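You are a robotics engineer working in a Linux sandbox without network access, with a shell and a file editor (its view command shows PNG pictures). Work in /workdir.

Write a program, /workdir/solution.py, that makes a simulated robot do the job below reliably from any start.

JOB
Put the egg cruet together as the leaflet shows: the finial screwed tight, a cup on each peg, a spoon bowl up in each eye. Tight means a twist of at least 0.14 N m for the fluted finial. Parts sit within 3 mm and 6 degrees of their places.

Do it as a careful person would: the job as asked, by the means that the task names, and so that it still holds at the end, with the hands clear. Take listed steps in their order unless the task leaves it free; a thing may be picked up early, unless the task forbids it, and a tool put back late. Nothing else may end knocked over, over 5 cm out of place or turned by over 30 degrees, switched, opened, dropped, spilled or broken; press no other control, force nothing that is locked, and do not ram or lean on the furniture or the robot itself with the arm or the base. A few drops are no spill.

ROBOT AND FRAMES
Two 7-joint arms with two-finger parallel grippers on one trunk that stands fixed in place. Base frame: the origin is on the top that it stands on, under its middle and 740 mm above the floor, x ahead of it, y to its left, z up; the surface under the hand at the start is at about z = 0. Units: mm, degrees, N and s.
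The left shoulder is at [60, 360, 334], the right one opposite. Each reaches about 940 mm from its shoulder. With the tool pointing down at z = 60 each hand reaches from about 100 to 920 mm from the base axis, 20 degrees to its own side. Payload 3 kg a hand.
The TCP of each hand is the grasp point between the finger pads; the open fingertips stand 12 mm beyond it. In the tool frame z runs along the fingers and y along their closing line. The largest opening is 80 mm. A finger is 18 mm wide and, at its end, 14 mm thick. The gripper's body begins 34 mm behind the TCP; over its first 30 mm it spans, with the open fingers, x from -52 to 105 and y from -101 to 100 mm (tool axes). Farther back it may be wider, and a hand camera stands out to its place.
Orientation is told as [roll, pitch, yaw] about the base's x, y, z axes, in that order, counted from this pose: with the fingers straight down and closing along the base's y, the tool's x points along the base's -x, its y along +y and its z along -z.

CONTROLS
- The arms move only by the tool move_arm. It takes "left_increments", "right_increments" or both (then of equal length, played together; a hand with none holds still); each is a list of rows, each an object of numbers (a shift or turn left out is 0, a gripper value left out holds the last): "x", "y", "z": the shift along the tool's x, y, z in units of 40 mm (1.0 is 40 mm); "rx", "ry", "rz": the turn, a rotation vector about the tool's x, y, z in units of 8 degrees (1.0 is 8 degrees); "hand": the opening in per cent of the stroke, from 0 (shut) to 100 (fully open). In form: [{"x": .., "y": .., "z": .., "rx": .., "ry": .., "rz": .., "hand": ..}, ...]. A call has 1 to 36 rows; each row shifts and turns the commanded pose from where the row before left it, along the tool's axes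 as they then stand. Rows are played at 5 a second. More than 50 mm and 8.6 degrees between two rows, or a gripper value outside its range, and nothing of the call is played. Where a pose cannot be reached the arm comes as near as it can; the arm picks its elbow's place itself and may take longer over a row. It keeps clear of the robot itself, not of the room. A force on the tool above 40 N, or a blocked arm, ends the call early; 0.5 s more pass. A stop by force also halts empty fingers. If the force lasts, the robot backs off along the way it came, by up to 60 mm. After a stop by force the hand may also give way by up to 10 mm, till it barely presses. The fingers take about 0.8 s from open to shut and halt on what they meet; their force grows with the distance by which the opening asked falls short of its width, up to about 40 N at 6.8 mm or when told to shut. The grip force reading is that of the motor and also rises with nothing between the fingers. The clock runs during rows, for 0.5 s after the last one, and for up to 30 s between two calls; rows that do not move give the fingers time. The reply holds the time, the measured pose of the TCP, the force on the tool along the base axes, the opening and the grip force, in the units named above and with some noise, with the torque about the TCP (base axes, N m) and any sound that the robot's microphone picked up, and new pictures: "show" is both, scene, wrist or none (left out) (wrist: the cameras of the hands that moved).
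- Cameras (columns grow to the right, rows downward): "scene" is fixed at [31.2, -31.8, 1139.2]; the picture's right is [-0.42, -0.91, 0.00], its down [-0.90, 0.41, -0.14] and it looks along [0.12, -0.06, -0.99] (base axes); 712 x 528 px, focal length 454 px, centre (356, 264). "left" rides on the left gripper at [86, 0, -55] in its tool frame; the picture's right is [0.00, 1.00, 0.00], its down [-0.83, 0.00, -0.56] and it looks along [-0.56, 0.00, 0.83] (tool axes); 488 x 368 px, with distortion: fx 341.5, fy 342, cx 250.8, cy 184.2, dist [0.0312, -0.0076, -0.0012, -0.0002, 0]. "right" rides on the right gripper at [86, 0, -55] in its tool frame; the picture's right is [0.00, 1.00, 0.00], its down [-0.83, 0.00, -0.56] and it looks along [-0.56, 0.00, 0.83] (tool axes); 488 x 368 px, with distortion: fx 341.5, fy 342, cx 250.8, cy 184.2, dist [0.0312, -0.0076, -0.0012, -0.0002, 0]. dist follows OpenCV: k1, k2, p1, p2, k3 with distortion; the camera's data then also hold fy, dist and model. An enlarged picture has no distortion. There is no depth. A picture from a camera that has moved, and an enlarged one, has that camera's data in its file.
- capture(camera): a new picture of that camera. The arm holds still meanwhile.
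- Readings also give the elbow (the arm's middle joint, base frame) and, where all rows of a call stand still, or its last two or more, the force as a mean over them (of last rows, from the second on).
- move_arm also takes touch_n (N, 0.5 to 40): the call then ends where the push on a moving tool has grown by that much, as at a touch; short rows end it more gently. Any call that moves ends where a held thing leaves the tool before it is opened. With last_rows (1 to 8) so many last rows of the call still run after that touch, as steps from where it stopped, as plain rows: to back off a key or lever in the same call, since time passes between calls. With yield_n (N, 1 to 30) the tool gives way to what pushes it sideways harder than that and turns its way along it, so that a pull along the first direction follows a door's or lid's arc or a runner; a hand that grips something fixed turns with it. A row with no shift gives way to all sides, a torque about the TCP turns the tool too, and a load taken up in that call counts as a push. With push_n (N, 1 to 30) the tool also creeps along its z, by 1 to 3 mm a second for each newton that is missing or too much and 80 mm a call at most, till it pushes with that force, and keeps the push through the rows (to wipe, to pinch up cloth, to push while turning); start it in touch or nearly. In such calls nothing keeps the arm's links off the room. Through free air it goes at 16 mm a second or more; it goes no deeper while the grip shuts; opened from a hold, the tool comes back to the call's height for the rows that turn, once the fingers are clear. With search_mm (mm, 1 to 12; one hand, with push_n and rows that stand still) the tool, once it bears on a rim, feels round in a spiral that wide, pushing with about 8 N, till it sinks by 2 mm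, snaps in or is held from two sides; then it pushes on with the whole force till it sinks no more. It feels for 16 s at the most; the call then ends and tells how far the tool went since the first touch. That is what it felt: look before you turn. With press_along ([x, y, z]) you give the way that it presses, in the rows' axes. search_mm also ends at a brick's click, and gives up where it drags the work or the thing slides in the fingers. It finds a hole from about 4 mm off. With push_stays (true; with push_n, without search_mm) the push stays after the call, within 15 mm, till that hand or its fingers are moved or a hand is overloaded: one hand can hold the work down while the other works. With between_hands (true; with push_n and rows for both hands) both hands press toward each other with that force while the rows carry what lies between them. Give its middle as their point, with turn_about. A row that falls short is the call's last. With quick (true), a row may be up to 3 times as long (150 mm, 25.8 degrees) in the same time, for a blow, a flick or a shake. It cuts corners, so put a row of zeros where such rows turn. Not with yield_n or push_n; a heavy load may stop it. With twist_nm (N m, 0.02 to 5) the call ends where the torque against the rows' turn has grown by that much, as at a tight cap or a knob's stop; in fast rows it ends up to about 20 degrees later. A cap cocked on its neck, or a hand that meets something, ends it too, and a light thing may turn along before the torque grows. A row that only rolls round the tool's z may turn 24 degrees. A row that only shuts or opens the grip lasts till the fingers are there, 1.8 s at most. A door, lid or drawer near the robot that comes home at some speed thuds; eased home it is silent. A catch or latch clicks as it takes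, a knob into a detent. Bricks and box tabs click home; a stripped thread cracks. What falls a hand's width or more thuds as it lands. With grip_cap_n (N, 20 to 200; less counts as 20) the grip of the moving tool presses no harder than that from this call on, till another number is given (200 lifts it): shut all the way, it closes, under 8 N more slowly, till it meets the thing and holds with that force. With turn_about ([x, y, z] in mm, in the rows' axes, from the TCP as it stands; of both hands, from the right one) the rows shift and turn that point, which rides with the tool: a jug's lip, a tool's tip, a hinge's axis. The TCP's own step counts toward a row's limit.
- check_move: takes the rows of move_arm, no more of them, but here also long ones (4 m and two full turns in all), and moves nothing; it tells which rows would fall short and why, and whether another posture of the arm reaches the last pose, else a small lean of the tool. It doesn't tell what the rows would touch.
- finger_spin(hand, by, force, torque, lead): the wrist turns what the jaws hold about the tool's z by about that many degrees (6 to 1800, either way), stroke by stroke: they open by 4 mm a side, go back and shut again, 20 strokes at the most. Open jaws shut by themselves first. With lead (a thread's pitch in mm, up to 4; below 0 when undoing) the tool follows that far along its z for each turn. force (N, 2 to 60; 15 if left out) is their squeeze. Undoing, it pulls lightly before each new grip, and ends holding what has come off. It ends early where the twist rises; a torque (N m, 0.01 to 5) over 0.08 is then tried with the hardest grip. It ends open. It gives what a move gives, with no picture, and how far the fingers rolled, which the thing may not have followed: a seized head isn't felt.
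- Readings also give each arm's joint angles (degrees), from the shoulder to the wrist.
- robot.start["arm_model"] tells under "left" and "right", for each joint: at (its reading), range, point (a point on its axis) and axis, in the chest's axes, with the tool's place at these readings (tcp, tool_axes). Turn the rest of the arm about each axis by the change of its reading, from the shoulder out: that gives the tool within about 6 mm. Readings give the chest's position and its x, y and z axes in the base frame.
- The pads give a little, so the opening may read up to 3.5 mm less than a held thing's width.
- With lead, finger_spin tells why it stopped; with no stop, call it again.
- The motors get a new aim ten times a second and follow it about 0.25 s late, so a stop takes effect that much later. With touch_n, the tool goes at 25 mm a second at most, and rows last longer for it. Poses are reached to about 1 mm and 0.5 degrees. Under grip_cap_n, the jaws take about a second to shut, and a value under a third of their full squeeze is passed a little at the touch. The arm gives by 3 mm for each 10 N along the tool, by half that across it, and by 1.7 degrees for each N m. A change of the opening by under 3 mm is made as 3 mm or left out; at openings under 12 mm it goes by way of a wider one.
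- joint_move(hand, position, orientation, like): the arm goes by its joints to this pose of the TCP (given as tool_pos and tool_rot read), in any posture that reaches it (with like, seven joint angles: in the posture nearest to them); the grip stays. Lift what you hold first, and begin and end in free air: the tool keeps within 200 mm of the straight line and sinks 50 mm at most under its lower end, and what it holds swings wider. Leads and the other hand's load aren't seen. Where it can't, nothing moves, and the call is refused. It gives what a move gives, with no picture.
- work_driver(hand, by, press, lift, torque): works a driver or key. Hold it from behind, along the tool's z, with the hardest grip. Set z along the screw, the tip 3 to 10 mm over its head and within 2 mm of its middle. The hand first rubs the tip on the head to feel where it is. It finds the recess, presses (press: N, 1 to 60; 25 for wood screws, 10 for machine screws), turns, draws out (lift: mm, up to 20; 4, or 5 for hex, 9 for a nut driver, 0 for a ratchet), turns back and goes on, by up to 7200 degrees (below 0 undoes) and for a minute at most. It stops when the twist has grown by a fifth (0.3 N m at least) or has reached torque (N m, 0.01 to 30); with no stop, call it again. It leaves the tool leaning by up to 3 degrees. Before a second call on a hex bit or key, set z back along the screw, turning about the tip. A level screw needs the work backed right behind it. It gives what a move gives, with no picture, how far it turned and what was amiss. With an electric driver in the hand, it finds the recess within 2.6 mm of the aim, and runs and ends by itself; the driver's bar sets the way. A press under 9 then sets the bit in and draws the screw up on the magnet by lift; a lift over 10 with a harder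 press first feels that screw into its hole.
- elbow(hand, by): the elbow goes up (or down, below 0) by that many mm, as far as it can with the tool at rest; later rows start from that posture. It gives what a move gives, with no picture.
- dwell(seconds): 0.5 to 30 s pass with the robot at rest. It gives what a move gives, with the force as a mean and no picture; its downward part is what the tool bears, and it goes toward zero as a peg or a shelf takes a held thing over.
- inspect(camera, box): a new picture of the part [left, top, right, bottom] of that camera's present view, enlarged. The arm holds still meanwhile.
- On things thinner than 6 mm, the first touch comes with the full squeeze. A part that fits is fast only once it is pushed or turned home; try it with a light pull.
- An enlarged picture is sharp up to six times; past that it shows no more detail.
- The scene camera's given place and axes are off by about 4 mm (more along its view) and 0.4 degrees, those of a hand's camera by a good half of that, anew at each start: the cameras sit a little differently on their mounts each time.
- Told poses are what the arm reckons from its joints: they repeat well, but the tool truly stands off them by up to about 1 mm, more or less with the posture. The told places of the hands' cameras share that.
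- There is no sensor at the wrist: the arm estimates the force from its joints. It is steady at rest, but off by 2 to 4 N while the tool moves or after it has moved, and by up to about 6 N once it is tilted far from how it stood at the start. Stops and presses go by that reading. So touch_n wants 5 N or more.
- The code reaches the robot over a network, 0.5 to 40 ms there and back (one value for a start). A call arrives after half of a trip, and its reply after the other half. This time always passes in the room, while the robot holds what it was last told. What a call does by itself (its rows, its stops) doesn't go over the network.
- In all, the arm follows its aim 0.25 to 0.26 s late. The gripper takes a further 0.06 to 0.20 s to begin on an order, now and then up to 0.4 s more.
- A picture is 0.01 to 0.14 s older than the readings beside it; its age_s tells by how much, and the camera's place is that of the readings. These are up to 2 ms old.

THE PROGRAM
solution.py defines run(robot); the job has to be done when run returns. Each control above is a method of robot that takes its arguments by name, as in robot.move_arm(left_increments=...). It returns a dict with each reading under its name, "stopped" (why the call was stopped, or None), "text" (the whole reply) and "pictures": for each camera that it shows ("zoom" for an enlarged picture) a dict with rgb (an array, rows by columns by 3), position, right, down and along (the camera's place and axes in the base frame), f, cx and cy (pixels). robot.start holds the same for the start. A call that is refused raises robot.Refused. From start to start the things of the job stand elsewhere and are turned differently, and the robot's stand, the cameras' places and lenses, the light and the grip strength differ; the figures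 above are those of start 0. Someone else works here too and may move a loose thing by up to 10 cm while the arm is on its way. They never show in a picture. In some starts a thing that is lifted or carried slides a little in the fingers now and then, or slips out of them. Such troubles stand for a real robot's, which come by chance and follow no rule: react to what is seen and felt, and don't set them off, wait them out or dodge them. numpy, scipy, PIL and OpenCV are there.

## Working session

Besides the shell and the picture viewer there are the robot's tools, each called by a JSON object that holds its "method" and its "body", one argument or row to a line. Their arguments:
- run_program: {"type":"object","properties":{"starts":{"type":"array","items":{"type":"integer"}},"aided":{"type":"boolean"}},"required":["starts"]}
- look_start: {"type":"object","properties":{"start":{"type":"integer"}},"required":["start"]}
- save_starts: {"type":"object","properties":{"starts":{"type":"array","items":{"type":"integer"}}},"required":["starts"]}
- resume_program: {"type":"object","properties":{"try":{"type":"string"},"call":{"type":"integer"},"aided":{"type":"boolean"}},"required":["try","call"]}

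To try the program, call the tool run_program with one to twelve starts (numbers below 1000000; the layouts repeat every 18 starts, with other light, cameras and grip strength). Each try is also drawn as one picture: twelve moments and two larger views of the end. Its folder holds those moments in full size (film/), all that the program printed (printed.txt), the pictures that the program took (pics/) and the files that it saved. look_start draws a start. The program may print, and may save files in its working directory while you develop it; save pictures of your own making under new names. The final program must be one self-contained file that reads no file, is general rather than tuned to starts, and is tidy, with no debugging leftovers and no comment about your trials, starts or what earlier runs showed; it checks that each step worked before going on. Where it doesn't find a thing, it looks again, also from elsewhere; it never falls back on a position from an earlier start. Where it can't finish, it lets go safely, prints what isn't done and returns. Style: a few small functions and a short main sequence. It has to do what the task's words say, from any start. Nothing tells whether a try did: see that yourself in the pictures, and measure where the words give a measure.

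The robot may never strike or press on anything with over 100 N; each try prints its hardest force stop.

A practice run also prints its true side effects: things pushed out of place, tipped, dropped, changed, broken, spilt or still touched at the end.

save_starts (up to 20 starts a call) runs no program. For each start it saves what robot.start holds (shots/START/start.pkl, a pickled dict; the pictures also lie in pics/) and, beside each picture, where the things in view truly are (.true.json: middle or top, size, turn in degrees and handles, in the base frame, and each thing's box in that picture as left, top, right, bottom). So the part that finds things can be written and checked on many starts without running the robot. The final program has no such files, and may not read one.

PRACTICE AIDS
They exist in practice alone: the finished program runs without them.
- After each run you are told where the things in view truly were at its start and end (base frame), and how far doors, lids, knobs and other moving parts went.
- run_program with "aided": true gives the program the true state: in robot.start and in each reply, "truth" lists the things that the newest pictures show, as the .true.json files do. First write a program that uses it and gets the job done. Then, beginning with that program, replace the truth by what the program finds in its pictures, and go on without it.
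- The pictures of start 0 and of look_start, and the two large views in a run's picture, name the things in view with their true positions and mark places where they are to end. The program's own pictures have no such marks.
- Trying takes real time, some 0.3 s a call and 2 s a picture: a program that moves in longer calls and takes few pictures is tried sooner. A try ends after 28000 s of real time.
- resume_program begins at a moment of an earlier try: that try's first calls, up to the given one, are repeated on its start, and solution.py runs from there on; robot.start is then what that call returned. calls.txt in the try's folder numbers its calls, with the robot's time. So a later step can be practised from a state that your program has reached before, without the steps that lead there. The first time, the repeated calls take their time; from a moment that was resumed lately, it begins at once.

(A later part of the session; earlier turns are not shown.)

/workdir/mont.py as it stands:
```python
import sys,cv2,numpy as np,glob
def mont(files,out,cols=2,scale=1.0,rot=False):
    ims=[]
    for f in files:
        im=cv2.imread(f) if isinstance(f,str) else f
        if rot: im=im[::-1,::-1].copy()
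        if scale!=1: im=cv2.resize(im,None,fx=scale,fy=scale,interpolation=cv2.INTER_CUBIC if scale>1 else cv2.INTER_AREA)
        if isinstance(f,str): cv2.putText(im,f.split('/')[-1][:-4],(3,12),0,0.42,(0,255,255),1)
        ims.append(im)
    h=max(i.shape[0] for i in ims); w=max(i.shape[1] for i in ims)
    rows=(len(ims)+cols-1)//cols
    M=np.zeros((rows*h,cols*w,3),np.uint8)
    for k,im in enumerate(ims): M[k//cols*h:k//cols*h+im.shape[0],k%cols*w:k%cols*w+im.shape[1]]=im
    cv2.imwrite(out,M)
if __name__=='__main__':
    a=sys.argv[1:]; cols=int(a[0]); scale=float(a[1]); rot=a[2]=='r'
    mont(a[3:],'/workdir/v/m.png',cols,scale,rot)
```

```bash
cd /workdir && grep -n "def locate" -A48 solution.py | head -90; cat dev/sub.py
```

```text
450:def locate(views, shape, frame, pivot, spans, slack, step=0.8, tries=3):
451-    """The best fit after a search within the spans (mm, degrees) about the pivot."""
452-    arms = np.linalg.norm(np.cross(apply(inverse(pivot) @ frame, shape.hull)[:, None], np.eye(3)), axis=2).max(0)
453-    steps = np.r_[[step] * 3, np.degrees(1.5 * step / arms)]
454-    twists = lattice(spans, steps)
455-    scores = sum(rough_scores(view, shape, frame, pivot, twists, 0.7 * step) for view in views)
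456-    starts = peaks(twists, scores, 2.5 * steps, tries)
457-    return max((refine(views, shape, frame, pivot, slack, start, step) for start in starts), key=lambda f: f.evidence)
458-
459-
460-def calibrate(views, stand):
461-    """A hand camera's error on its mount and the stand's frame, from views of the stand from several sides."""
462-    fits = [locate([view], SHAPES["stand"], stand, stand, (14, 14, 16, 0, 0, 0), (20, 20, 20, 0.5, 0.5, 1), 2.0, 5)
463-            for view in views]
464-    fits = [(view, fit.frame) for view, fit in zip(views, fits) if fit.share > 0.4]
465-    if len(fits) < 3:
466-        raise Trouble("the stand was not seen well enough to set up the camera")
467-
468-    def misfit(x):
469-        centre = shift(x[6], x[7]) @ stand @ shift(z=60)
470-        gaps = [untwist(inverse(centre) @ view.told @ twist(x[:6]) @ inverse(view.camera) @ seen @ shift(z=60))[:5]
471-                for view, seen in fits]
472-        return np.r_[x / [3, 3, 6, 0.3, 0.3, 0.3, 50, 50], np.ravel(gaps / np.array([0.3, 0.3, 0.6, 0.3, 0.3]))]
473-
474-    solution = least_squares(misfit, np.zeros(8), loss="soft_l1", f_scale=2).x
475-    return twist(solution[:6]), shift(*solution[6:]) @ stand
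476-
477-
478-# ---------------------------------------------------------------- the robot's body
479-
480-DOWN, CAMERA_PLACE = turn("y", 180), (85.7, 0, -54.9)
481-FINGER = np.array([[(-9, 0, -6), (9, 14.5, 12)], [(-10, 8, -14), (10, 21, -6)], [(-10.5, 11, -34), (10.5, 26, -14)]])
482-PALM = np.array([[(-19, -104, -115), (19, 100, -34)], [(-26, -45, -110), (26, 45, -65)],
483-                 [(-52, -15, -82), (-29, 15, -46)], [(-36, -105, -150), (36, 88, -110)]])
484-TOOL_RODS = np.array([[(28, 0, -93), (80, 0, -73)], [(90, 0, -66), (90, 1, -66)], [(0, 0, -135), (0, 0, -220)]])
485-TOOL_RADII = np.array([7, 18, 50])
486-LINK_RADII = np.array([80, 65, 72, 72, 62, 50, 55])
487-POST_RODS, POST_RADII = np.array([[(0, 0, 0), (0, 0, 700)], [(0, 0, 90), (40, 0, 90)]]), np.array([50, 45])
488-PALM_RODS, PALM_RADII = np.array([[(0, -82, -56), (0, 80, -56)], [(0, -80, -125), (0, 60, -125)]]), np.array([24, 35])
489-
490-
491-def finger_boxes(gap):
492-    boxes = FINGER + [0, gap / 2, 0]
493-    return np.concatenate([boxes, np.sort(boxes * [1, -1, 1], axis=1)])
494-
495-
496-def corners(boxes):
497-    return np.stack([boxes[:, [i, j, k], [0, 1, 2]] for i in (0, 1) for j in (0, 1) for k in (0, 1)], 1)
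498-
--
1749:def locate(views,shape,frame,pivot,*a,**k):
1750-    fit=_locate(views,shape,frame,pivot,*a,**k); f=sys._getframe(1); who=f.f_code.co_name
1751-    if who=='refit': who=f.f_back.f_code.co_name
1752-    if who=='fit':
1753-        if a[1][-1]>5: return fit
1754-        who='sees'
1755-    if who=="sees" and "look_over" in [x.name for x in traceback.extract_stack()[-6:]] and fit.share>0.45: return fit
1756-    if who not in('identify','calibrate','<listcomp>'):
1757-        kind=[n for n in SHAPES if SHAPES[n] is shape][0]
1758-        log(' ',who,kind,'d',untwist(inverse(pivot)@fit.frame@inverse(frame)@pivot).round(1),'share %.2f shown %.2f ev %.0f'%(fit.share,fit.shown,fit.evidence),P(fit.frame))
1759-        overlay(who+'_'+kind,views[-1],shape,[frame,fit.frame])
1760-    return fit
1761-_refine=refine
1762-def refine(views,shape,frame,pivot,*a,**k):
1763-    fit=_refine(views,shape,frame,pivot,*a,**k)
1764-    if sys._getframe(1).f_code.co_name=='see_held': log('  usual d',untwist(inverse(pivot)@fit.frame@inverse(frame)@pivot).round(1),'share %.2f ev %.0f'%(fit.share,fit.evidence))
1765-    return fit
1766-def logged(owner,name,fmt):
1767-    f=getattr(owner,name) if owner else globals()[name]
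1768-    @functools.wraps(f)
1769-    def g(*a,**k):
1770-        t=time.process_time(); r=f(*a,**k)
1771-        try: s=fmt(r,*a)
1772-        except Exception as e: s='logfail %r'%e
1773-        if s: log(name,s,'cpu %.0f'%(time.process_time()-t))
1774-        return r
1775-    setattr(owner,name,g) if owner else globals().__setitem__(name,g)
1776-logged(None,'identify',lambda r,v,sc,p,*a:r and '%s -> %s'%(p[:2].round(),(r.kind,r.middle.round(1).tolist(),round(lean(r.frame)))))
1777-logged(None,'calibrate',lambda r,*a:'%s %s'%(untwist(r[0]).round(1),P(r[1])))
1778-logged(None,'choose_plan',lambda p,*a:'none' if p is None else '%s %s %s cost %.1f | %s -> %s'%(p.thing.kind,p.thing.middle.round(),p.hand.side,p.cost,desc(p.pick.tool),desc(p.place.tool)))
1779-logged(None,'lower',lambda r,h,g,c:'%s dz %.1f'%(r,(h.tool@h.hold)[2,3]-g[2,3]))
1780-logged(None,'make_room',lambda r,*a:'done')
1781-logged(None,'tighten',lambda r,*a:'done')
1782-logged(None,'take',lambda r,c,p:'gap %.1f'%p.hand.gap)
1783-logged(Scene,'drop',lambda r,s,*t:t and str([(x.kind,x.middle.round().tolist()) for x in t]))
1784-_print=print
1785-def print(*a,**k):
1786-    _print(*a,**k)
1787-    if 'file' not in k: log('!!',*a)
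1788-def instrument(robot):
def sub(path,a,b):
    path='/workdir/src/'+path; s=open(path).read(); assert s.count(a)==1,(path,a,s.count(a)); open(path,'w').write(s.replace(a,b))
def cut(path,a,b,new):
    """replace from the start of a up to (not including) b; b=None: to the end"""
    path='/workdir/src/'+path; s=open(path).read(); assert s.count(a)==1,(path,a,s.count(a)); i=s.index(a); j=len(s) if b is None else s.index(b,i+1)
    open(path,'w').write(s[:i]+new+s[j:])
```

```bash
cd /workdir && grep -n "def seat_on_pin" -B2 -A70 solution.py; grep -n "def see_held" -A45 solution.py; ls; ls tries 2>/dev/null | tail -5
```

```text
1439-
1440-
1441:def seat_on_pin(cell, hand, seats, pin_top):
1442-    """Put the held part over the rod or a peg, down to one of the seats; gives that seat."""
1443-    slide = SLIDES.get(hand.held.kind, 0)
1444-    clearance = pin_top - seats[0][2, 3] - slide
1445-    for _ in range(3):
1446-        goal = line_up(cell, hand, [raised(seat, slide) for seat in seats], clearance)
1447-        if lower(hand, goal, clearance):
1448-            let_go(cell, hand)
1449-            return raised(goal, -slide)
1450-        hand.go(raised(hand.tool, clearance + 16 - (hand.tool @ hand.hold)[2, 3] + goal[2, 3]), stride=10)
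1451-    raise Trouble(f"the {hand.held.kind} does not go on")
1452-
1453-
1454-def ways_to_socket(hand, socket, top):
1455-    """The level ways to the socket's middle from the held spoon's handle: as that was gauged, and as it is seen now."""
1456-    view, seen = see_held(hand, [top])
1457-    gauged, known = view.tool @ hand.hold, shift(*top - socket.height * UP)
1458-    hide(view, [Thing("spoon", gauged)], 0.4)
1459-    fit = locate([view], socket, known, known, (2.5, 2.5, 0, 0, 0, 0), (2, 2, 0.1, 0, 0, 0), 0.4)
1460-    middle = (fit.frame if fit.share > 0.4 else known)[:3, 3]
1461-    return [(middle - apply(spoon, max(0, top[2] - spoon[2, 3]) * UP))[:2] for spoon in (gauged, seen)]
1462-
1463-
1464-def enter_socket(hand, socket, top, wary):
1465-    """Aim the handle at the socket and put its end in; tells whether it is seen to be in. Else it is lifted out."""
1466-    for limit in (0.5, 0.7, 0.9, 1.2):
1467-        way, seen_way = ways_to_socket(hand, socket, top)
1468-        if wary and np.linalg.norm(way - seen_way) > 2.5:
1469-            return False
1470-        if np.linalg.norm(way) < limit:
1471-            break
1472-        better = shift(*0.9 * way) @ hand.aim
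1473-        hand.go(raised(better, 8), better, stride=4, rest=3)
1474-    start = hand.aim
1475-    if hand.move(raised(start, top[2] - 13 - (hand.tool @ hand.hold)[2, 3]), stride=3, touch_n=8):
1476-        if np.linalg.norm(ways_to_socket(hand, socket, top)[1]) < 4:
1477-            return True
1478-    hand.go(raised(start, 10), stride=10)
1479-    return False
1480-
1481-
1482-def seat_spoon(cell, hand, seats, socket, height):
1483-    """Stand the held spoon in one of the seats, through the socket that ends at that height; gives that seat."""
1484-    space, drop = cell.scene.space(hand.held), min(SLIDES["spoon"], height - seats[0][2, 3] - 25)
1485-    for attempt in range(5):
1486-        gauge_spoon(cell, hand, seats[0])
1487-        goal = line_up(cell, hand, [raised(seat, drop) for seat in seats], height - seats[0][2, 3] - drop)
1488-        if enter_socket(hand, socket, np.r_[goal[:2, 3], height], wary=attempt == 0):
1489-            seat, tip = raised(goal, -drop), (hand.aim @ hand.hold)[2, 3]
1490-            tools = [raised(hand.aim, seat[2, 3] + left - tip) for left in np.linspace(min(4, drop), drop, 7)]
1491-            free = [tool for tool in tools if space.round_hand(tool, hand.held_by.released) > 5]
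1492-            hand.move((free + tools[-1:])[0], stride=5, touch_n=8)
1493-            let_go(cell, hand, seat)
1494-            return seat
1495-    raise Trouble("the spoon does not go in")
1496-
1497-
1498-# ---------------------------------------------------------------- the job
1499-
1500-STACK = ("rest", "column", "carrier", "collar", "finial")
1501-SEATED_SHARE = {"rest": 0.25, "column": 0.4, "carrier": 0.4, "collar": 0.5, "finial": 0.37, "cup": 0.47, "bowl": 0.52}
1502-THREAD, PITCH, TORQUES = 7.0, 1.25, (0.2, 0.2, 0.2, 0.2, 0.17, 0.17, 0.15)
1503-
1504-
1505-def free_seats(cell, kind):
1506-    """The frames in which a part of this kind is still to be let go."""
1507-    stand = cell.scene.one("stand").frame
1508-    if kind in STACK:
1509-        below = sum(SHAPES[part].height for part in STACK[:STACK.index(kind)])
1510-        seats = [stand @ shift(z=TRAY_FLOOR + below + THREAD * (kind == "finial"))]
1511-    elif kind == "cup":
1347:def see_held(hand, also=(), caution=1.0):
1348-    """A view of the held thing and its frame: near where it was thought to be, unless it has clearly slid."""
1349-    check_grip(hand)
1350-    shape = hand.held.shape
1351-    view = hand.look(np.vstack([apply(hand.tool @ hand.hold, shape.hull), *also]), 8)
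1352-    frame, pivot = view.tool @ hand.hold, view.tool
1353-    reach = 15 if hand.held.kind == "column" else 6
1354-    spans, slack = (reach, 0, reach, 0, 12, 0), (3, 0.3, 3, 0.7, 4, 0.7)
1355-    if hand.held.kind == "spoon":
1356-        pivot = pivot @ turn("y", np.degrees(np.arctan2(hand.hold[0, 2], hand.hold[2, 2])))
1357-        spans, slack = (3, 0, 2, 6, 9, 10), (3, 0.7, 2, 5, 7, 7)
1358-    usual = refine([view], shape, frame, pivot, np.divide(slack, 5 * caution), reach=1.2)
1359-    slid = locate([view], shape, frame, pivot, spans, slack, 1.0, 4)
1360-    deeper = abs((slid.frame - usual.frame)[:3, 3] @ view.camera[:3, 2])
1361-    doubt = caution * (0.1 * abs(usual.evidence) + 6) + shape.spacing * (deeper / 2) ** 3
1362-    fit = slid if slid.evidence > usual.evidence + doubt or slid.share > max(usual.share + 0.28, 0.6) else usual
1363-    return view, fit.frame if fit.share > LEAST_SHARE[hand.held.kind] - 0.1 else frame
1364-
1365-
1366-def measure_hold(hand, caution=1.0):
1367-    view, frame = see_held(hand, caution=caution)
1368-    hand.hold = inverse(view.tool) @ frame
1369-
1370-
1371-def gauge_spoon(cell, hand, seat):
1372-    """Measure how the spoon sits in the fingers where its handle shows best: over the bare board, near the seat."""
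1373-    eye, board = (inverse(hand.hold) @ hand.mount)[:3, 3], cell.scene.one("board").frame
1374-    places = np.array(list(product((0, 60, -60, 110), (-168, 168), range(-120, 121, 30))))
1375-    tools = [shift(*apply(board, (x, y, 0))) @ turn("z", heading(seat[:, 0]) + yaw) @ shift(*eye * 110 / eye[2])
1376-             @ inverse(hand.hold) for x, y, yaw in places]
1377-    detours = np.abs(places[:, 2]) / 60 + [apart(tool, hand.tool) / 200 for tool in tools]
1378-    for _ in range(3):
1379-        stop = best_stop(hand, cell.scene.space(hand.held), tools, hand.gap, detours, (0,))
1380-        if stop.tool is not None and cell.approach(hand, stop, 0, 100):
1381-            return measure_hold(hand, 0.2)
1382-    measure_hold(hand)
1383-
1384-
1385-def line_up(cell, hand, goals, clearance):
1386-    """Bring the held thing right over one of the goals, just clear of its pin; gives that goal."""
1387-    for _ in range(6):
1388-        space = cell.scene.space(hand.held)
1389-        stop = plan_place(space, hand, hand.held.kind, hand.held_by, hand.hold, goals)
1390-        if stop.tool is None:
1391-            raise Trouble(f"there is no way to place the {hand.held.kind} as it is held")
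1392-        if cell.approach(hand, stop, clearance + 16, 100):
__pycache__
build.sh
dev
kin.py
lib0.py
mc
mont.py
pics
rect.py
runs
shapefit.py
shots
solution.py
src
start0
v
```

```bash
cd /workdir; grep -n "carrier" runs/049_start202/log.txt | head -40; ls runs/049_start202 | head -60; grep -n '"carrier"' src/*.py
```

```text
7:[55 114s] identify [ 458. -348.] -> ('carrier', [461.9, -337.2, 17.0], 0) cpu 3
32:[175 330s] choose_plan carrier [ 462. -337.   17.] left cost 1.9 | (460 -336 25) yaw 152 tilt 30 -> (354 -121 111) yaw -89 tilt 29 cpu 1
33:[176 330s]   sees carrier d [-0.1 -0.3  0.   0.  -0.  -0. ] share 0.76 shown 1.00 ev 371 (461.8 -337.5 9.0) ln 0.0
36:[188 350s]   see_held carrier d [-1.  -0.1  3.2 -1.2 -0.5  1.1] share 0.40 shown 0.70 ev 28 (355.5 -118.5 150.1) ln 0.6
39:[195 360s]   seen_in_seat carrier d [-1.2 -0.8 -0.1  0.1 -0.1 -1.2] share 0.23 shown 1.00 ev -109 (354.9 -118.5 95.4) ln 0.1
40:[199 366s]   seen_in_seat carrier d [-1.1 -0.2 -0.  -0.2  0.3 -1.9] share 0.26 shown 1.00 ev -80 (355.3 -118.8 95.5) ln 0.4
41:[204 374s]   seen_in_seat carrier d [-0.5 -0.5  0.  -0.2  0.1 -2.1] share 0.28 shown 1.00 ev -62 (354.7 -119.3 95.5) ln 0.2
42:[208 382s]   seen_in_seat carrier d [-1.1 -0.2  0.   0.1  0.2 -2.4] share 0.32 shown 1.00 ev -29 (355.3 -118.9 95.5) ln 0.2
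43:[208 382s] drop [('carrier', [355.0, -120.0, 103.0])] cpu 0
44:[208 382s] !! Trying anew: the carrier is not seen in its place
45:[315 995s] !! Trying anew: no loose carrier was found
46:[367 1351s] !! Trying anew: no loose carrier was found
47:[418 1607s] !! Trying anew: no loose carrier was found
48:[470 1963s] !! Trying anew: no loose carrier was found
49:[523 2404s] !! Trying anew: no loose carrier was found
50:[573 2673s] !! Trying anew: no loose carrier was found
51:[624 3051s] !! Giving up: no loose carrier was found. Not done: placing the carrier, placing the collar, placing the finial, tightening the finial, placing the cups, placing the spoons.
calls.txt
film
film.png
log.txt
o007_find_stand_board.pkl
o007_find_stand_board.png
o007_find_stand_stand.pkl
o007_find_stand_stand.png
o044_find_leaflet_leaflet.pkl
o044_find_leaflet_leaflet.png
o049_find_leaflet_leaflet.pkl
o049_find_leaflet_leaflet.png
o102_sees_rest.pkl
o102_sees_rest.png
o115_see_held_rest.pkl
o115_see_held_rest.png
o123_seen_in_seat_rest.pkl
o123_seen_in_seat_rest.png
o139_sees_column.pkl
o139_sees_column.png
o152_see_held_column.pkl
o152_see_held_column.png
o159_seen_in_seat_column.pkl
o159_seen_in_seat_column.png
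o176_sees_carrier.pkl
o176_sees_carrier.png
o188_see_held_carrier.pkl
o188_see_held_carrier.png
o195_seen_in_seat_carrier.pkl
o195_seen_in_seat_carrier.png
o199_seen_in_seat_carrier.pkl
o199_seen_in_seat_carrier.png
o204_seen_in_seat_carrier.pkl
o204_seen_in_seat_carrier.png
o208_seen_in_seat_carrier.pkl
o208_seen_in_seat_carrier.png
pics
printed.txt
solution.py
src/c_parts.py:56:COUNTS = {"rest": 1, "column": 1, "carrier": 1, "collar": 1, "finial": 1, "cup": 6, "spoon": 6}
src/c_parts.py:67:    "carrier": Shape([tube(4.4, 9.4, 16), *[tube(2.8, 5.6, 16, eye) for eye in EYES]],
src/h_plan.py:16:         "carrier": [Grip([shift(z=9) @ turn("z", 30)], 71, 4.5, TILTS, release=4.5)],
src/h_plan.py:24:SPINS = {"carrier": range(0, 360, 60), "spoon": (0,)}
src/h_plan.py:25:REVERSIBLE = ("column", "carrier", "collar")
src/i_find.py:5:RESTING = {"rest": (0,), "column": (0, 90), "carrier": (0,), "collar": (0, 90), "finial": (0, 90), "cup": (0, 83, 180)}
src/i_find.py:7:LEAST_SHARE = {"rest": 0.48, "column": 0.48, "carrier": 0.5, "collar": 0.6, "finial": 0.45, "cup": 0.55,
src/i_find.py:9:LEAST_EVIDENCE = {"rest": 58, "column": 22, "carrier": 135, "collar": 31, "finial": 16, "cup": 78}
src/l_job.py:5:STACK = ("rest", "column", "carrier", "collar", "finial")
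src/l_job.py:6:SEATED_SHARE = {"rest": 0.25, "column": 0.4, "carrier": 0.4, "collar": 0.5, "finial": 0.37, "cup": 0.47, "bowl": 0.52}
src/l_job.py:20:        seats = [raised(cell.scene.one("carrier").frame, -depth) @ eye @ turn("z", 180) for eye in EYES]
src/l_job.py:80:    if thing.kind == "carrier":
src/l_job.py:126:        top = cell.scene.one("carrier").frame[2, 3] + SHAPES["eye"].height
src/l_job.py:184:    finial, carrier = cell.scene.one("finial"), cell.scene.one("carrier")
src/l_job.py:190:    if turned.share > LEAST_SHARE["carrier"] - 0.1:
```

```bash
cd /workdir && for d in runs/049_start* runs/042_start*; do echo "$d: $(grep -h 'see_held carrier\|seen_in_seat carrier\|finial_gap carrier' $d/log.txt | sed 's/.*\(see_held\|seen_in_seat\|finial_gap\) carrier d/\1/' | cut -c1-75 | tr '\n' '|')"; done; cat dev/resume.py | head -60; grep -n "class View" -A60 solution.py | head -120
```

```text
runs/049_start198: see_held [ 0.1  0.2  0.2 -0.4 -0.3  0.1] share 0.68 shown 0.67 ev 196 (353.|seen_in_seat [-0.4 -0.1 -0.4  0.3 -0.3  0.1] share 0.68 shown 0.95 ev 284 (|finial_gap [ 0.2  0.3 -0.2  0.  -0.  -0. ] share 0.62 shown 0.74 ev 169 (35|
runs/049_start199: see_held [-0.2 -0.4 -0.2 -0.  -0.7 -0.1] share 0.69 shown 0.61 ev 188 (356.|seen_in_seat [-0.2 -0.3 -0.4  0.1 -0.2 -0.4] share 0.70 shown 0.87 ev 271 (|finial_gap [ 0.9 -0.7 -0.5 -0.  -0.  -0.9] share 0.31 shown 0.77 ev -24 (35|
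runs/049_start201: see_held [ 0.   0.1 -0.3  0.2 -0.6  0.1] share 0.74 shown 0.66 ev 229 (355.|seen_in_seat [-0.7  0.3 -0.5  0.2 -0.2  0.2] share 0.71 shown 1.00 ev 328 (|finial_gap [-0.2  0.2 -0.1  0.   0.  -0.1] share 0.65 shown 0.75 ev 186 (35|
runs/049_start202: see_held [-1.  -0.1  3.2 -1.2 -0.5  1.1] share 0.40 shown 0.70 ev 28 (355.5|seen_in_seat [-1.2 -0.8 -0.1  0.1 -0.1 -1.2] share 0.23 shown 1.00 ev -109 |seen_in_seat [-1.1 -0.2 -0.  -0.2  0.3 -1.9] share 0.26 shown 1.00 ev -80 (|seen_in_seat [-0.5 -0.5  0.  -0.2  0.1 -2.1] share 0.28 shown 1.00 ev -62 (|seen_in_seat [-1.1 -0.2  0.   0.1  0.2 -2.4] share 0.32 shown 1.00 ev -29 (|
runs/049_start203: see_held [ 0.1  0.3 -0.1 -0.3 -0.3  0.2] share 0.62 shown 0.67 ev 165 (352.|seen_in_seat [ 0.3 -0.2 -0.3  0.1 -0.2  0.1] share 0.64 shown 0.96 ev 254 (|finial_gap [ 0.5  0.7 -0.1  0.  -0.  -0.1] share 0.58 shown 0.76 ev 152 (35|
runs/049_start204: see_held [-0.7  0.2  0.3 -0.3 -0.6 -0.2] share 0.66 shown 0.67 ev 181 (354.|seen_in_seat [-0.3 -0.2 -0.6  0.3 -0.3  0.1] share 0.64 shown 1.00 ev 261 (|finial_gap [-0.9  0.4  0.1 -0.  -0.   3.8] share 0.27 shown 0.73 ev -50 (35|
runs/049_start205: see_held [-0.9  0.2 -0.2 -0.2 -0.4  0. ] share 0.62 shown 0.67 ev 164 (355.|seen_in_seat [-0.6 -0.6 -0.2  0.2 -0.3  0.4] share 0.65 shown 0.97 ev 262 (|finial_gap [ 0.4 -0.2 -0.7  0.  -0.  -0.1] share 0.55 shown 0.77 ev 135 (35|
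runs/049_start206: see_held [-0.7  0.1 -0.  -0.3 -0.2 -0.5] share 0.70 shown 0.66 ev 206 (354.|seen_in_seat [-0.2 -0.7 -0.6  0.2 -0.1 -0.1] share 0.67 shown 0.93 ev 269 (|finial_gap [-0.1 -0.5 -0.1  0.  -0.  -0.2] share 0.56 shown 0.75 ev 134 (35|
runs/049_start208: see_held [-1.5  0.1  1.2  2.1 -1.7 -1.9] share 0.48 shown 0.68 ev 80 (356.3|seen_in_seat [-0.2 -0.2 -0.4  0.2 -0.2  1.2] share 0.66 shown 0.93 ev 258 (|finial_gap [ 0.2  0.1 -0.3  0.  -0.  -0.1] share 0.57 shown 0.74 ev 141 (35|
runs/049_start211: see_held [ 0.2  0.   0.4  0.  -0.8 -0.2] share 0.63 shown 0.65 ev 162 (355.|seen_in_seat [-0.4  0.1 -0.5  0.3 -0.5  0. ] share 0.65 shown 0.90 ev 244 (|finial_gap [ 0.4  0.3 -0.3  0.  -0.   0.2] share 0.56 shown 0.75 ev 137 (35|
runs/049_start213: see_held [-0.1  0.5  0.2 -0.   0.   0.2] share 0.73 shown 0.69 ev 236 (354.|seen_in_seat [-0.1 -0.1 -0.3  0.2 -0.2 -0.3] share 0.70 shown 1.00 ev 311 (|finial_gap [-0.3 -0.1  0.1  0.  -0.   0. ] share 0.67 shown 0.73 ev 197 (35|
runs/049_start214: see_held [-0.4  0.   0.1 -0.2 -0.4 -0.4] share 0.65 shown 0.68 ev 181 (354.|seen_in_seat [-1.2  0.2 -0.3  0.4 -0.3  0.1] share 0.68 shown 0.97 ev 288 (|finial_gap [-0.2  0.6 -0.4  0.  -0.   0.1] share 0.55 shown 0.75 ev 129 (35|
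runs/042_start156: see_held [-1.2  0.3 -0.5 -0.3 -0.  -0.1] share 0.70 shown 0.65 ev 203 (356.|seen_in_seat [ 0.4 -0.3 -0.7  0.2 -0.1  0.5] share 0.69 shown 1.00 ev 308 (|finial_gap [ 1.2  0.  -0.7  0.  -0.  -0. ] share 0.64 shown 0.77 ev 187 (35|
runs/042_start157: see_held [-0.2 -0.1 -0.1  0.1 -0.4 -0.1] share 0.67 shown 0.73 ev 210 (355.|seen_in_seat [ 0.3 -0.3 -0.6  0.2  0.  -0. ] share 0.68 shown 1.00 ev 298 (|finial_gap [ 0.1  0.1 -0.3  0.  -0.  -0.1] share 0.60 shown 0.75 ev 157 (35|
runs/042_start158: see_held [ 0.1 -0.4  0.3 -0.1 -0.4  0.1] share 0.58 shown 0.67 ev 140 (354.|seen_in_seat [-0.5 -0.2 -0.5  0.2 -0.3  0. ] share 0.62 shown 0.95 ev 228 (|finial_gap [-0.8 -0.3 -0.1  0.  -0.   0. ] share 0.51 shown 0.74 ev 104 (35|
runs/042_start159: see_held [ 0.  -0.2  0.4  0.1 -0.3  0.1] share 0.65 shown 0.69 ev 181 (353.|seen_in_seat [-0.  -0.3 -0.8  0.2 -0.1 -0.2] share 0.60 shown 1.00 ev 230 (|finial_gap [ 0.9  0.3 -0.3  0.   0.  -0. ] share 0.61 shown 0.75 ev 164 (35|
runs/042_start160: see_held [-0.1 -0.  -1.  -0.2 -0.1 -0.1] share 0.65 shown 0.65 ev 175 (355.|seen_in_seat [ 0.   0.7 -0.3  0.1 -0.2  0. ] share 0.68 shown 0.91 ev 271 (|finial_gap [ 0.2  0.7 -0.1  0.  -0.   0.1] share 0.55 shown 0.75 ev 126 (35|
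runs/042_start161: see_held [-0.4 -0.1 -0.3 -0.1 -0.5  0.1] share 0.67 shown 0.66 ev 185 (354.|seen_in_seat [-0.3 -0.4 -0.5  0.3 -0.3  0.2] share 0.67 shown 0.92 ev 266 (|finial_gap [ 0.3  0.4 -0.1 -0.  -0.  -0.2] share 0.59 shown 0.75 ev 155 (35|
runs/042_start162: see_held [-0.8 -0.3 -0.3  0.  -0.2 -0.2] share 0.69 shown 0.68 ev 206 (355.|seen_in_seat [-0.1 -0.1 -0.5  0.3 -0.1 -0.3] share 0.69 shown 0.99 ev 302 (|finial_gap [ 0.2 -0.4 -0.3  0.  -0.  -0.1] share 0.61 shown 0.75 ev 169 (35|
runs/042_start163: see_held [ 0.8 -0.1 -0.3 -0.2 -0.4 -0.2] share 0.68 shown 0.65 ev 189 (353.|seen_in_seat [-0.8 -0.  -0.2  0.4 -0.2  0.1] share 0.68 shown 0.93 ev 280 (|finial_gap [-0.5  0.3 -0.   0.  -0.  -0. ] share 0.61 shown 0.74 ev 165 (35|
runs/042_start164: see_held [-0.2  0.4  0.5  0.  -0.3 -0.1] share 0.61 shown 0.69 ev 156 (354.|seen_in_seat [-0.2 -0.1 -0.8  0.1 -0.2  0.3] share 0.60 shown 1.00 ev 226 (|finial_gap [-0.   1.3 -0.9  0.   0.   0. ] share 0.59 shown 0.77 ev 155 (35|
runs/042_start165: see_held [-1.   0.2  0.3  0.  -0.5 -0.3] share 0.71 shown 0.72 ev 231 (355.|seen_in_seat [-0.2  0.2 -0.8  0.3 -0.1  0.1] share 0.67 shown 1.00 ev 290 (|finial_gap [ 0.6 -0.  -0.3  0.   0.  -0.1] share 0.59 shown 0.76 ev 155 (35|
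runs/042_start166: see_held [-0.1  0.   0.5 -0.1 -0.7 -0.3] share 0.57 shown 0.67 ev 133 (354.|seen_in_seat [-0.4 -1.  -0.3  0.4 -0.3  0.6] share 0.60 shown 0.96 ev 211 (|finial_gap [ 0.2  0.2 -0.5  0.  -0.  -0.2] share 0.49 shown 0.76 ev 92 (354|
runs/042_start167: see_held [-2.7  0.   2.6 -1.6 -0.3  1.2] share 0.64 shown 0.66 ev 168 (354.|seen_in_seat [-1.  -0.4 -0.5  0.3 -0.3 -0. ] share 0.66 shown 0.91 ev 253 (|finial_gap [ 0.8  0.7 -0.1  0.  -0.  -0.1] share 0.64 shown 0.77 ev 194 (35|
# ---- dev only: resume after a drop; DONE are seated already, the job runs up to LAST
_find_leaflet=Cell.find_leaflet
def find_leaflet(self):
    _find_leaflet(self); self.scene.strayed={LAST}
    for k in STACK[:STACK.index(LAST)]:
        t=Thing(k,np.eye(4)); self.scene.things.append(t); t.frame=t.seat=free_seats(self,k)[0]
Cell.find_leaflet=find_leaflet
_fill=fill
def fill(cell,kind):
    _fill(cell,kind)
    if kind==LAST: raise Trouble('END OF TEST, all well')
_run3=run
def run(robot):
    for side in ('left','right'):
        if side not in robot.start.get('pictures',{}):
            robot.start.setdefault('pictures',{})[side]=robot.capture(camera=side)['pictures'][side]
    _run3(robot)
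265:class View:
266-    """An undistorted picture with its camera and the strength of its edges."""
267-
268-    def __init__(self, picture, mount_error=np.eye(4)):
269-        axes = Rotation.from_matrix(np.array([picture[k] for k in ("right", "down", "along")]).T).as_matrix()
270-        self.told = pose(picture["position"], axes)
271-        self.camera = self.told @ mount_error
272-        self.focal = np.array([picture["f"], picture.get("fy", picture["f"])])
273-        self.centre = np.array([picture["cx"], picture["cy"]]) - 0.5
274-        self.rgb = np.ascontiguousarray(picture["rgb"], np.uint8)
275-        self.size = np.array(self.rgb.shape[1::-1])
276-        if picture.get("dist") is not None:
277-            lens = np.array([[self.focal[0], 0, self.centre[0]], [0, self.focal[1], self.centre[1]], [0, 0, 1]])
278-            distortion = np.array(picture["dist"], float)
279-            maps = cv2.initUndistortRectifyMap(lens, distortion, None, lens, self.size, cv2.CV_32F)
280-            self.rgb = cv2.remap(self.rgb, *maps, cv2.INTER_LINEAR, borderMode=cv2.BORDER_REPLICATE)
281-        self.blocked, self.responses = np.zeros(self.rgb.shape[:2], np.uint8), {}
282-        logs = np.log(cv2.GaussianBlur(self.rgb.astype(np.float32), (0, 0), 0.8) + 20)
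283-        colours = logs @ np.float32([[1 / 3, 1, 0.35], [1 / 3, -1, 0.35], [1 / 3, 0, -0.7]])
284-        gx, gy = (cv2.Scharr(colours, -1, *axis) / 32 for axis in ((1, 0), (0, 1)))
285-        self.tensor = np.dstack([(gx * gx).sum(2), 2 * (gx * gy).sum(2), (gy * gy).sum(2)])
286-        self.noise = max(np.sqrt(np.percentile(self.tensor[..., 0] + self.tensor[..., 2], 30)), 0.003)
287-
288-    @property
289-    def eye(self):
290-        return self.camera[:3, 3]
291-
292-    def project(self, points):
293-        local = (points - self.eye) @ self.camera[:3, :3]
294-        return local[..., :2] / np.maximum(local[..., 2:], 1.0) * self.focal + self.centre
295-
296-    def ground(self, pixel, height):
297-        """Where a pixel's ray meets that height."""
298-        ray = self.camera[:3, :3] @ [*(pixel - self.centre) / self.focal, 1]
299-        return self.eye + ray * (height - self.eye[2]) / min(ray[2], -1e-3)
300-
301-    def scale(self, point):
302-        """Pixels a millimetre at that point."""
303-        return self.focal[0] / max((point - self.eye) @ self.camera[:3, 2], 1.0)
304-
305-    def normals(self, points, directions):
306-        along = unit(self.project(points + 0.1 * directions) - self.project(points))
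307-        return along[..., ::-1] * [1, -1]
308-
309-    def shows(self, pixels):
310-        within = ((pixels >= 7) & (pixels <= self.size - 8)).all(-1)
311-        column, row = np.moveaxis(np.clip(pixels, 0, self.size - 1).astype(int), -1, 0)
312-        return within & (self.blocked[row, column] == 0)
313-
314-    def block(self, points, grow=0):
315-        """Disregard what lies behind the convex hull of these points."""
316-        points = points[(points - self.eye) @ self.camera[:3, 2] > 10]
317-        if len(points):
318-            corners = cv2.convexHull(np.clip(self.project(points), -5000, 5000).astype(np.int32))
319-            cv2.fillConvexPoly(self.blocked, corners, 1)
320-            cv2.polylines(self.blocked, [corners], True, 1, 1 + 2 * int(grow))
321-
322-    def busiest(self, window, contrast):
323-        """The pixel, well inside the picture, round which the most edges run in all directions, and how many do."""
324-        energy, free = self.tensor[..., 0] + self.tensor[..., 2], cv2.dilate(self.blocked, np.ones((7, 7))) == 0
325-        sharp = self.tensor * ((energy > contrast ** 2) * free / (energy + 1e-9))[..., None]
```

```bash
cd /workdir && grep -n "def overlay" -A14 dev/debug.py; ls runs/049_start204/*finial_gap* runs/049_start199/*finial_gap*; python3 mont.py 3 1 n runs/049_start202/o188_see_held_carrier.png runs/049_start202/o195_seen_in_seat_carrier.png runs/049_start202/o176_sees_carrier.png runs/049_start204/*finial_gap_carrier.png runs/049_start199/*finial_gap_carrier.png runs/049_start208/*see_held_carrier.png; grep -i "carrier" runs/049_start204/printed.txt runs/049_start199/printed.txt | cut -c1-600; grep "finial_gap\|bowl" runs/049_start204/log.txt | cut -c1-160
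```

```text
10:def overlay(name,view,shape,frames):
11-    im=view.rgb.copy(); im[view.blocked>0]=im[view.blocked>0]*0.75
12-    for F,cols in zip(frames,(((80,120,255),(80,120,255)),((255,255,0),(255,0,0)))[-len(frames):]):
13-        pts,dd=placed_outline(view,shape,F); w=view.nearest_edges(pts,dd,max(1,0.3*view.scale(pts.mean(0))))[2]
14-        for (x,y),ww in zip(view.project(pts).round().astype(int),w):
15-            if 0<=x<im.shape[1] and 0<=y<im.shape[0]: im[y,x]=cols[int(ww<.4)]
16-    Image.fromarray(im[::-1,::-1]).save('o%03d_%s.png'%(STATE['calls'],name))
17-    d={k:v for k,v in view.__dict__.items() if k not in('responses','tensor')}
18-    pickle.dump((d,frames),open('o%03d_%s.pkl'%(STATE['calls'],name),'wb'))
19-_locate=locate
20-def locate(views,shape,frame,pivot,*a,**k):
21-    fit=_locate(views,shape,frame,pivot,*a,**k); f=sys._getframe(1); who=f.f_code.co_name
22-    if who=='refit': who=f.f_back.f_code.co_name
23-    if who=='fit':
24-        if a[1][-1]>5: return fit
runs/049_start199/o408_finial_gap_carrier.pkl
runs/049_start199/o408_finial_gap_carrier.png
runs/049_start199/o408_finial_gap_finial.pkl
runs/049_start199/o408_finial_gap_finial.png
runs/049_start204/o309_finial_gap_carrier.pkl
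runs/049_start204/o309_finial_gap_carrier.png
runs/049_start204/o309_finial_gap_finial.pkl
runs/049_start204/o309_finial_gap_finial.png
[309 646s]   finial_gap finial d [-0.1  0.4 -1.2  0.   0.1 -0. ] share 0.58 shown 1.00 ev 35 (354.9 -119.5 127.8) ln 0.1
[309 646s]   finial_gap carrier d [-0.9  0.4  0.1 -0.  -0.   3.8] share 0.27 shown 0.73 ev -50 (353.9 -119.4 95.6) ln 0.0
[309 646s] finial_gap 2.3 cpu 1
[595 1145s]   sees bowl d [ 1.3 -0.1  0.   1.  -0.8  0.4] share 0.77 shown 1.00 ev 19 (315.0 -364.5 9.0) ln 1.3
[623 1204s]   seen_in_seat bowl d [-1.  -1.1 -0.  -0.6 -0.5 -1.3] share 0.84 shown 1.00 ev 23 (368.5 -92.6 45.5) ln 0.7
[631 1220s]   sees bowl d [ 1.1  0.   0.   0.1 -1.1  0.4] share 0.86 shown 1.00 ev 22 (314.7 -414.7 9.0) ln 1.1
[660 1273s]   seen_in_seat bowl d [ 0.8 -0.4  0.   0.4  0.3 -0.3] share 0.82 shown 1.00 ev 28 (384.3 -119.9 45.5) ln 0.5
[671 1293s]   sees bowl d [-0.6 -0.   0.   0.4 -1.2 -0.2] share 0.75 shown 1.00 ev 23 (312.9 -464.7 9.0) ln 1.2
[699 1339s]   seen_in_seat bowl d [-2.3 -0.3  0.  -0.1 -0.1  1.3] share 0.84 shown 1.00 ev 28 (338.4 -92.2 45.5) ln 0.1
[706 1348s]   sees bowl d [ 0.  -0.1  0.   0.4 -1.7  0.3] share 0.84 shown 1.00 ev 22 (253.9 -364.7 9.0) ln 1.7
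[735 1394s]   seen_in_seat bowl d [-0.3 -0.4  0.  -1.9  0.2 -0. ] share 0.88 shown 1.00 ev 29 (372.0 -145.2 45.6) ln 1.9
[742 1405s]   sees bowl d [-0.   0.   0.   0.2 -1.6  0.2] share 0.84 shown 1.00 ev 23 (253.8 -414.6 9.0) ln 1.6
[771 1452s]   seen_in_seat bowl d [-1.5  0.3  0.   0.3  0.3 -2.8] share 0.84 shown 1.00 ev 28 (323.0 -119.2 45.5) ln 0.4
[778 1463s]   sees bowl d [-0.5 -0.1  0.   0.4 -1.1 -0.1] share 0.71 shown 1.00 ev 20 (253.0 -464.6 9.0) ln 1.2
[805 1506s]   seen_in_seat bowl d [-1.4 -0.6  0.   3.3 -0.7  0.2] share 0.80 shown 1.00 ev 26 (337.0 -145.0 45.6) ln 3.3
```

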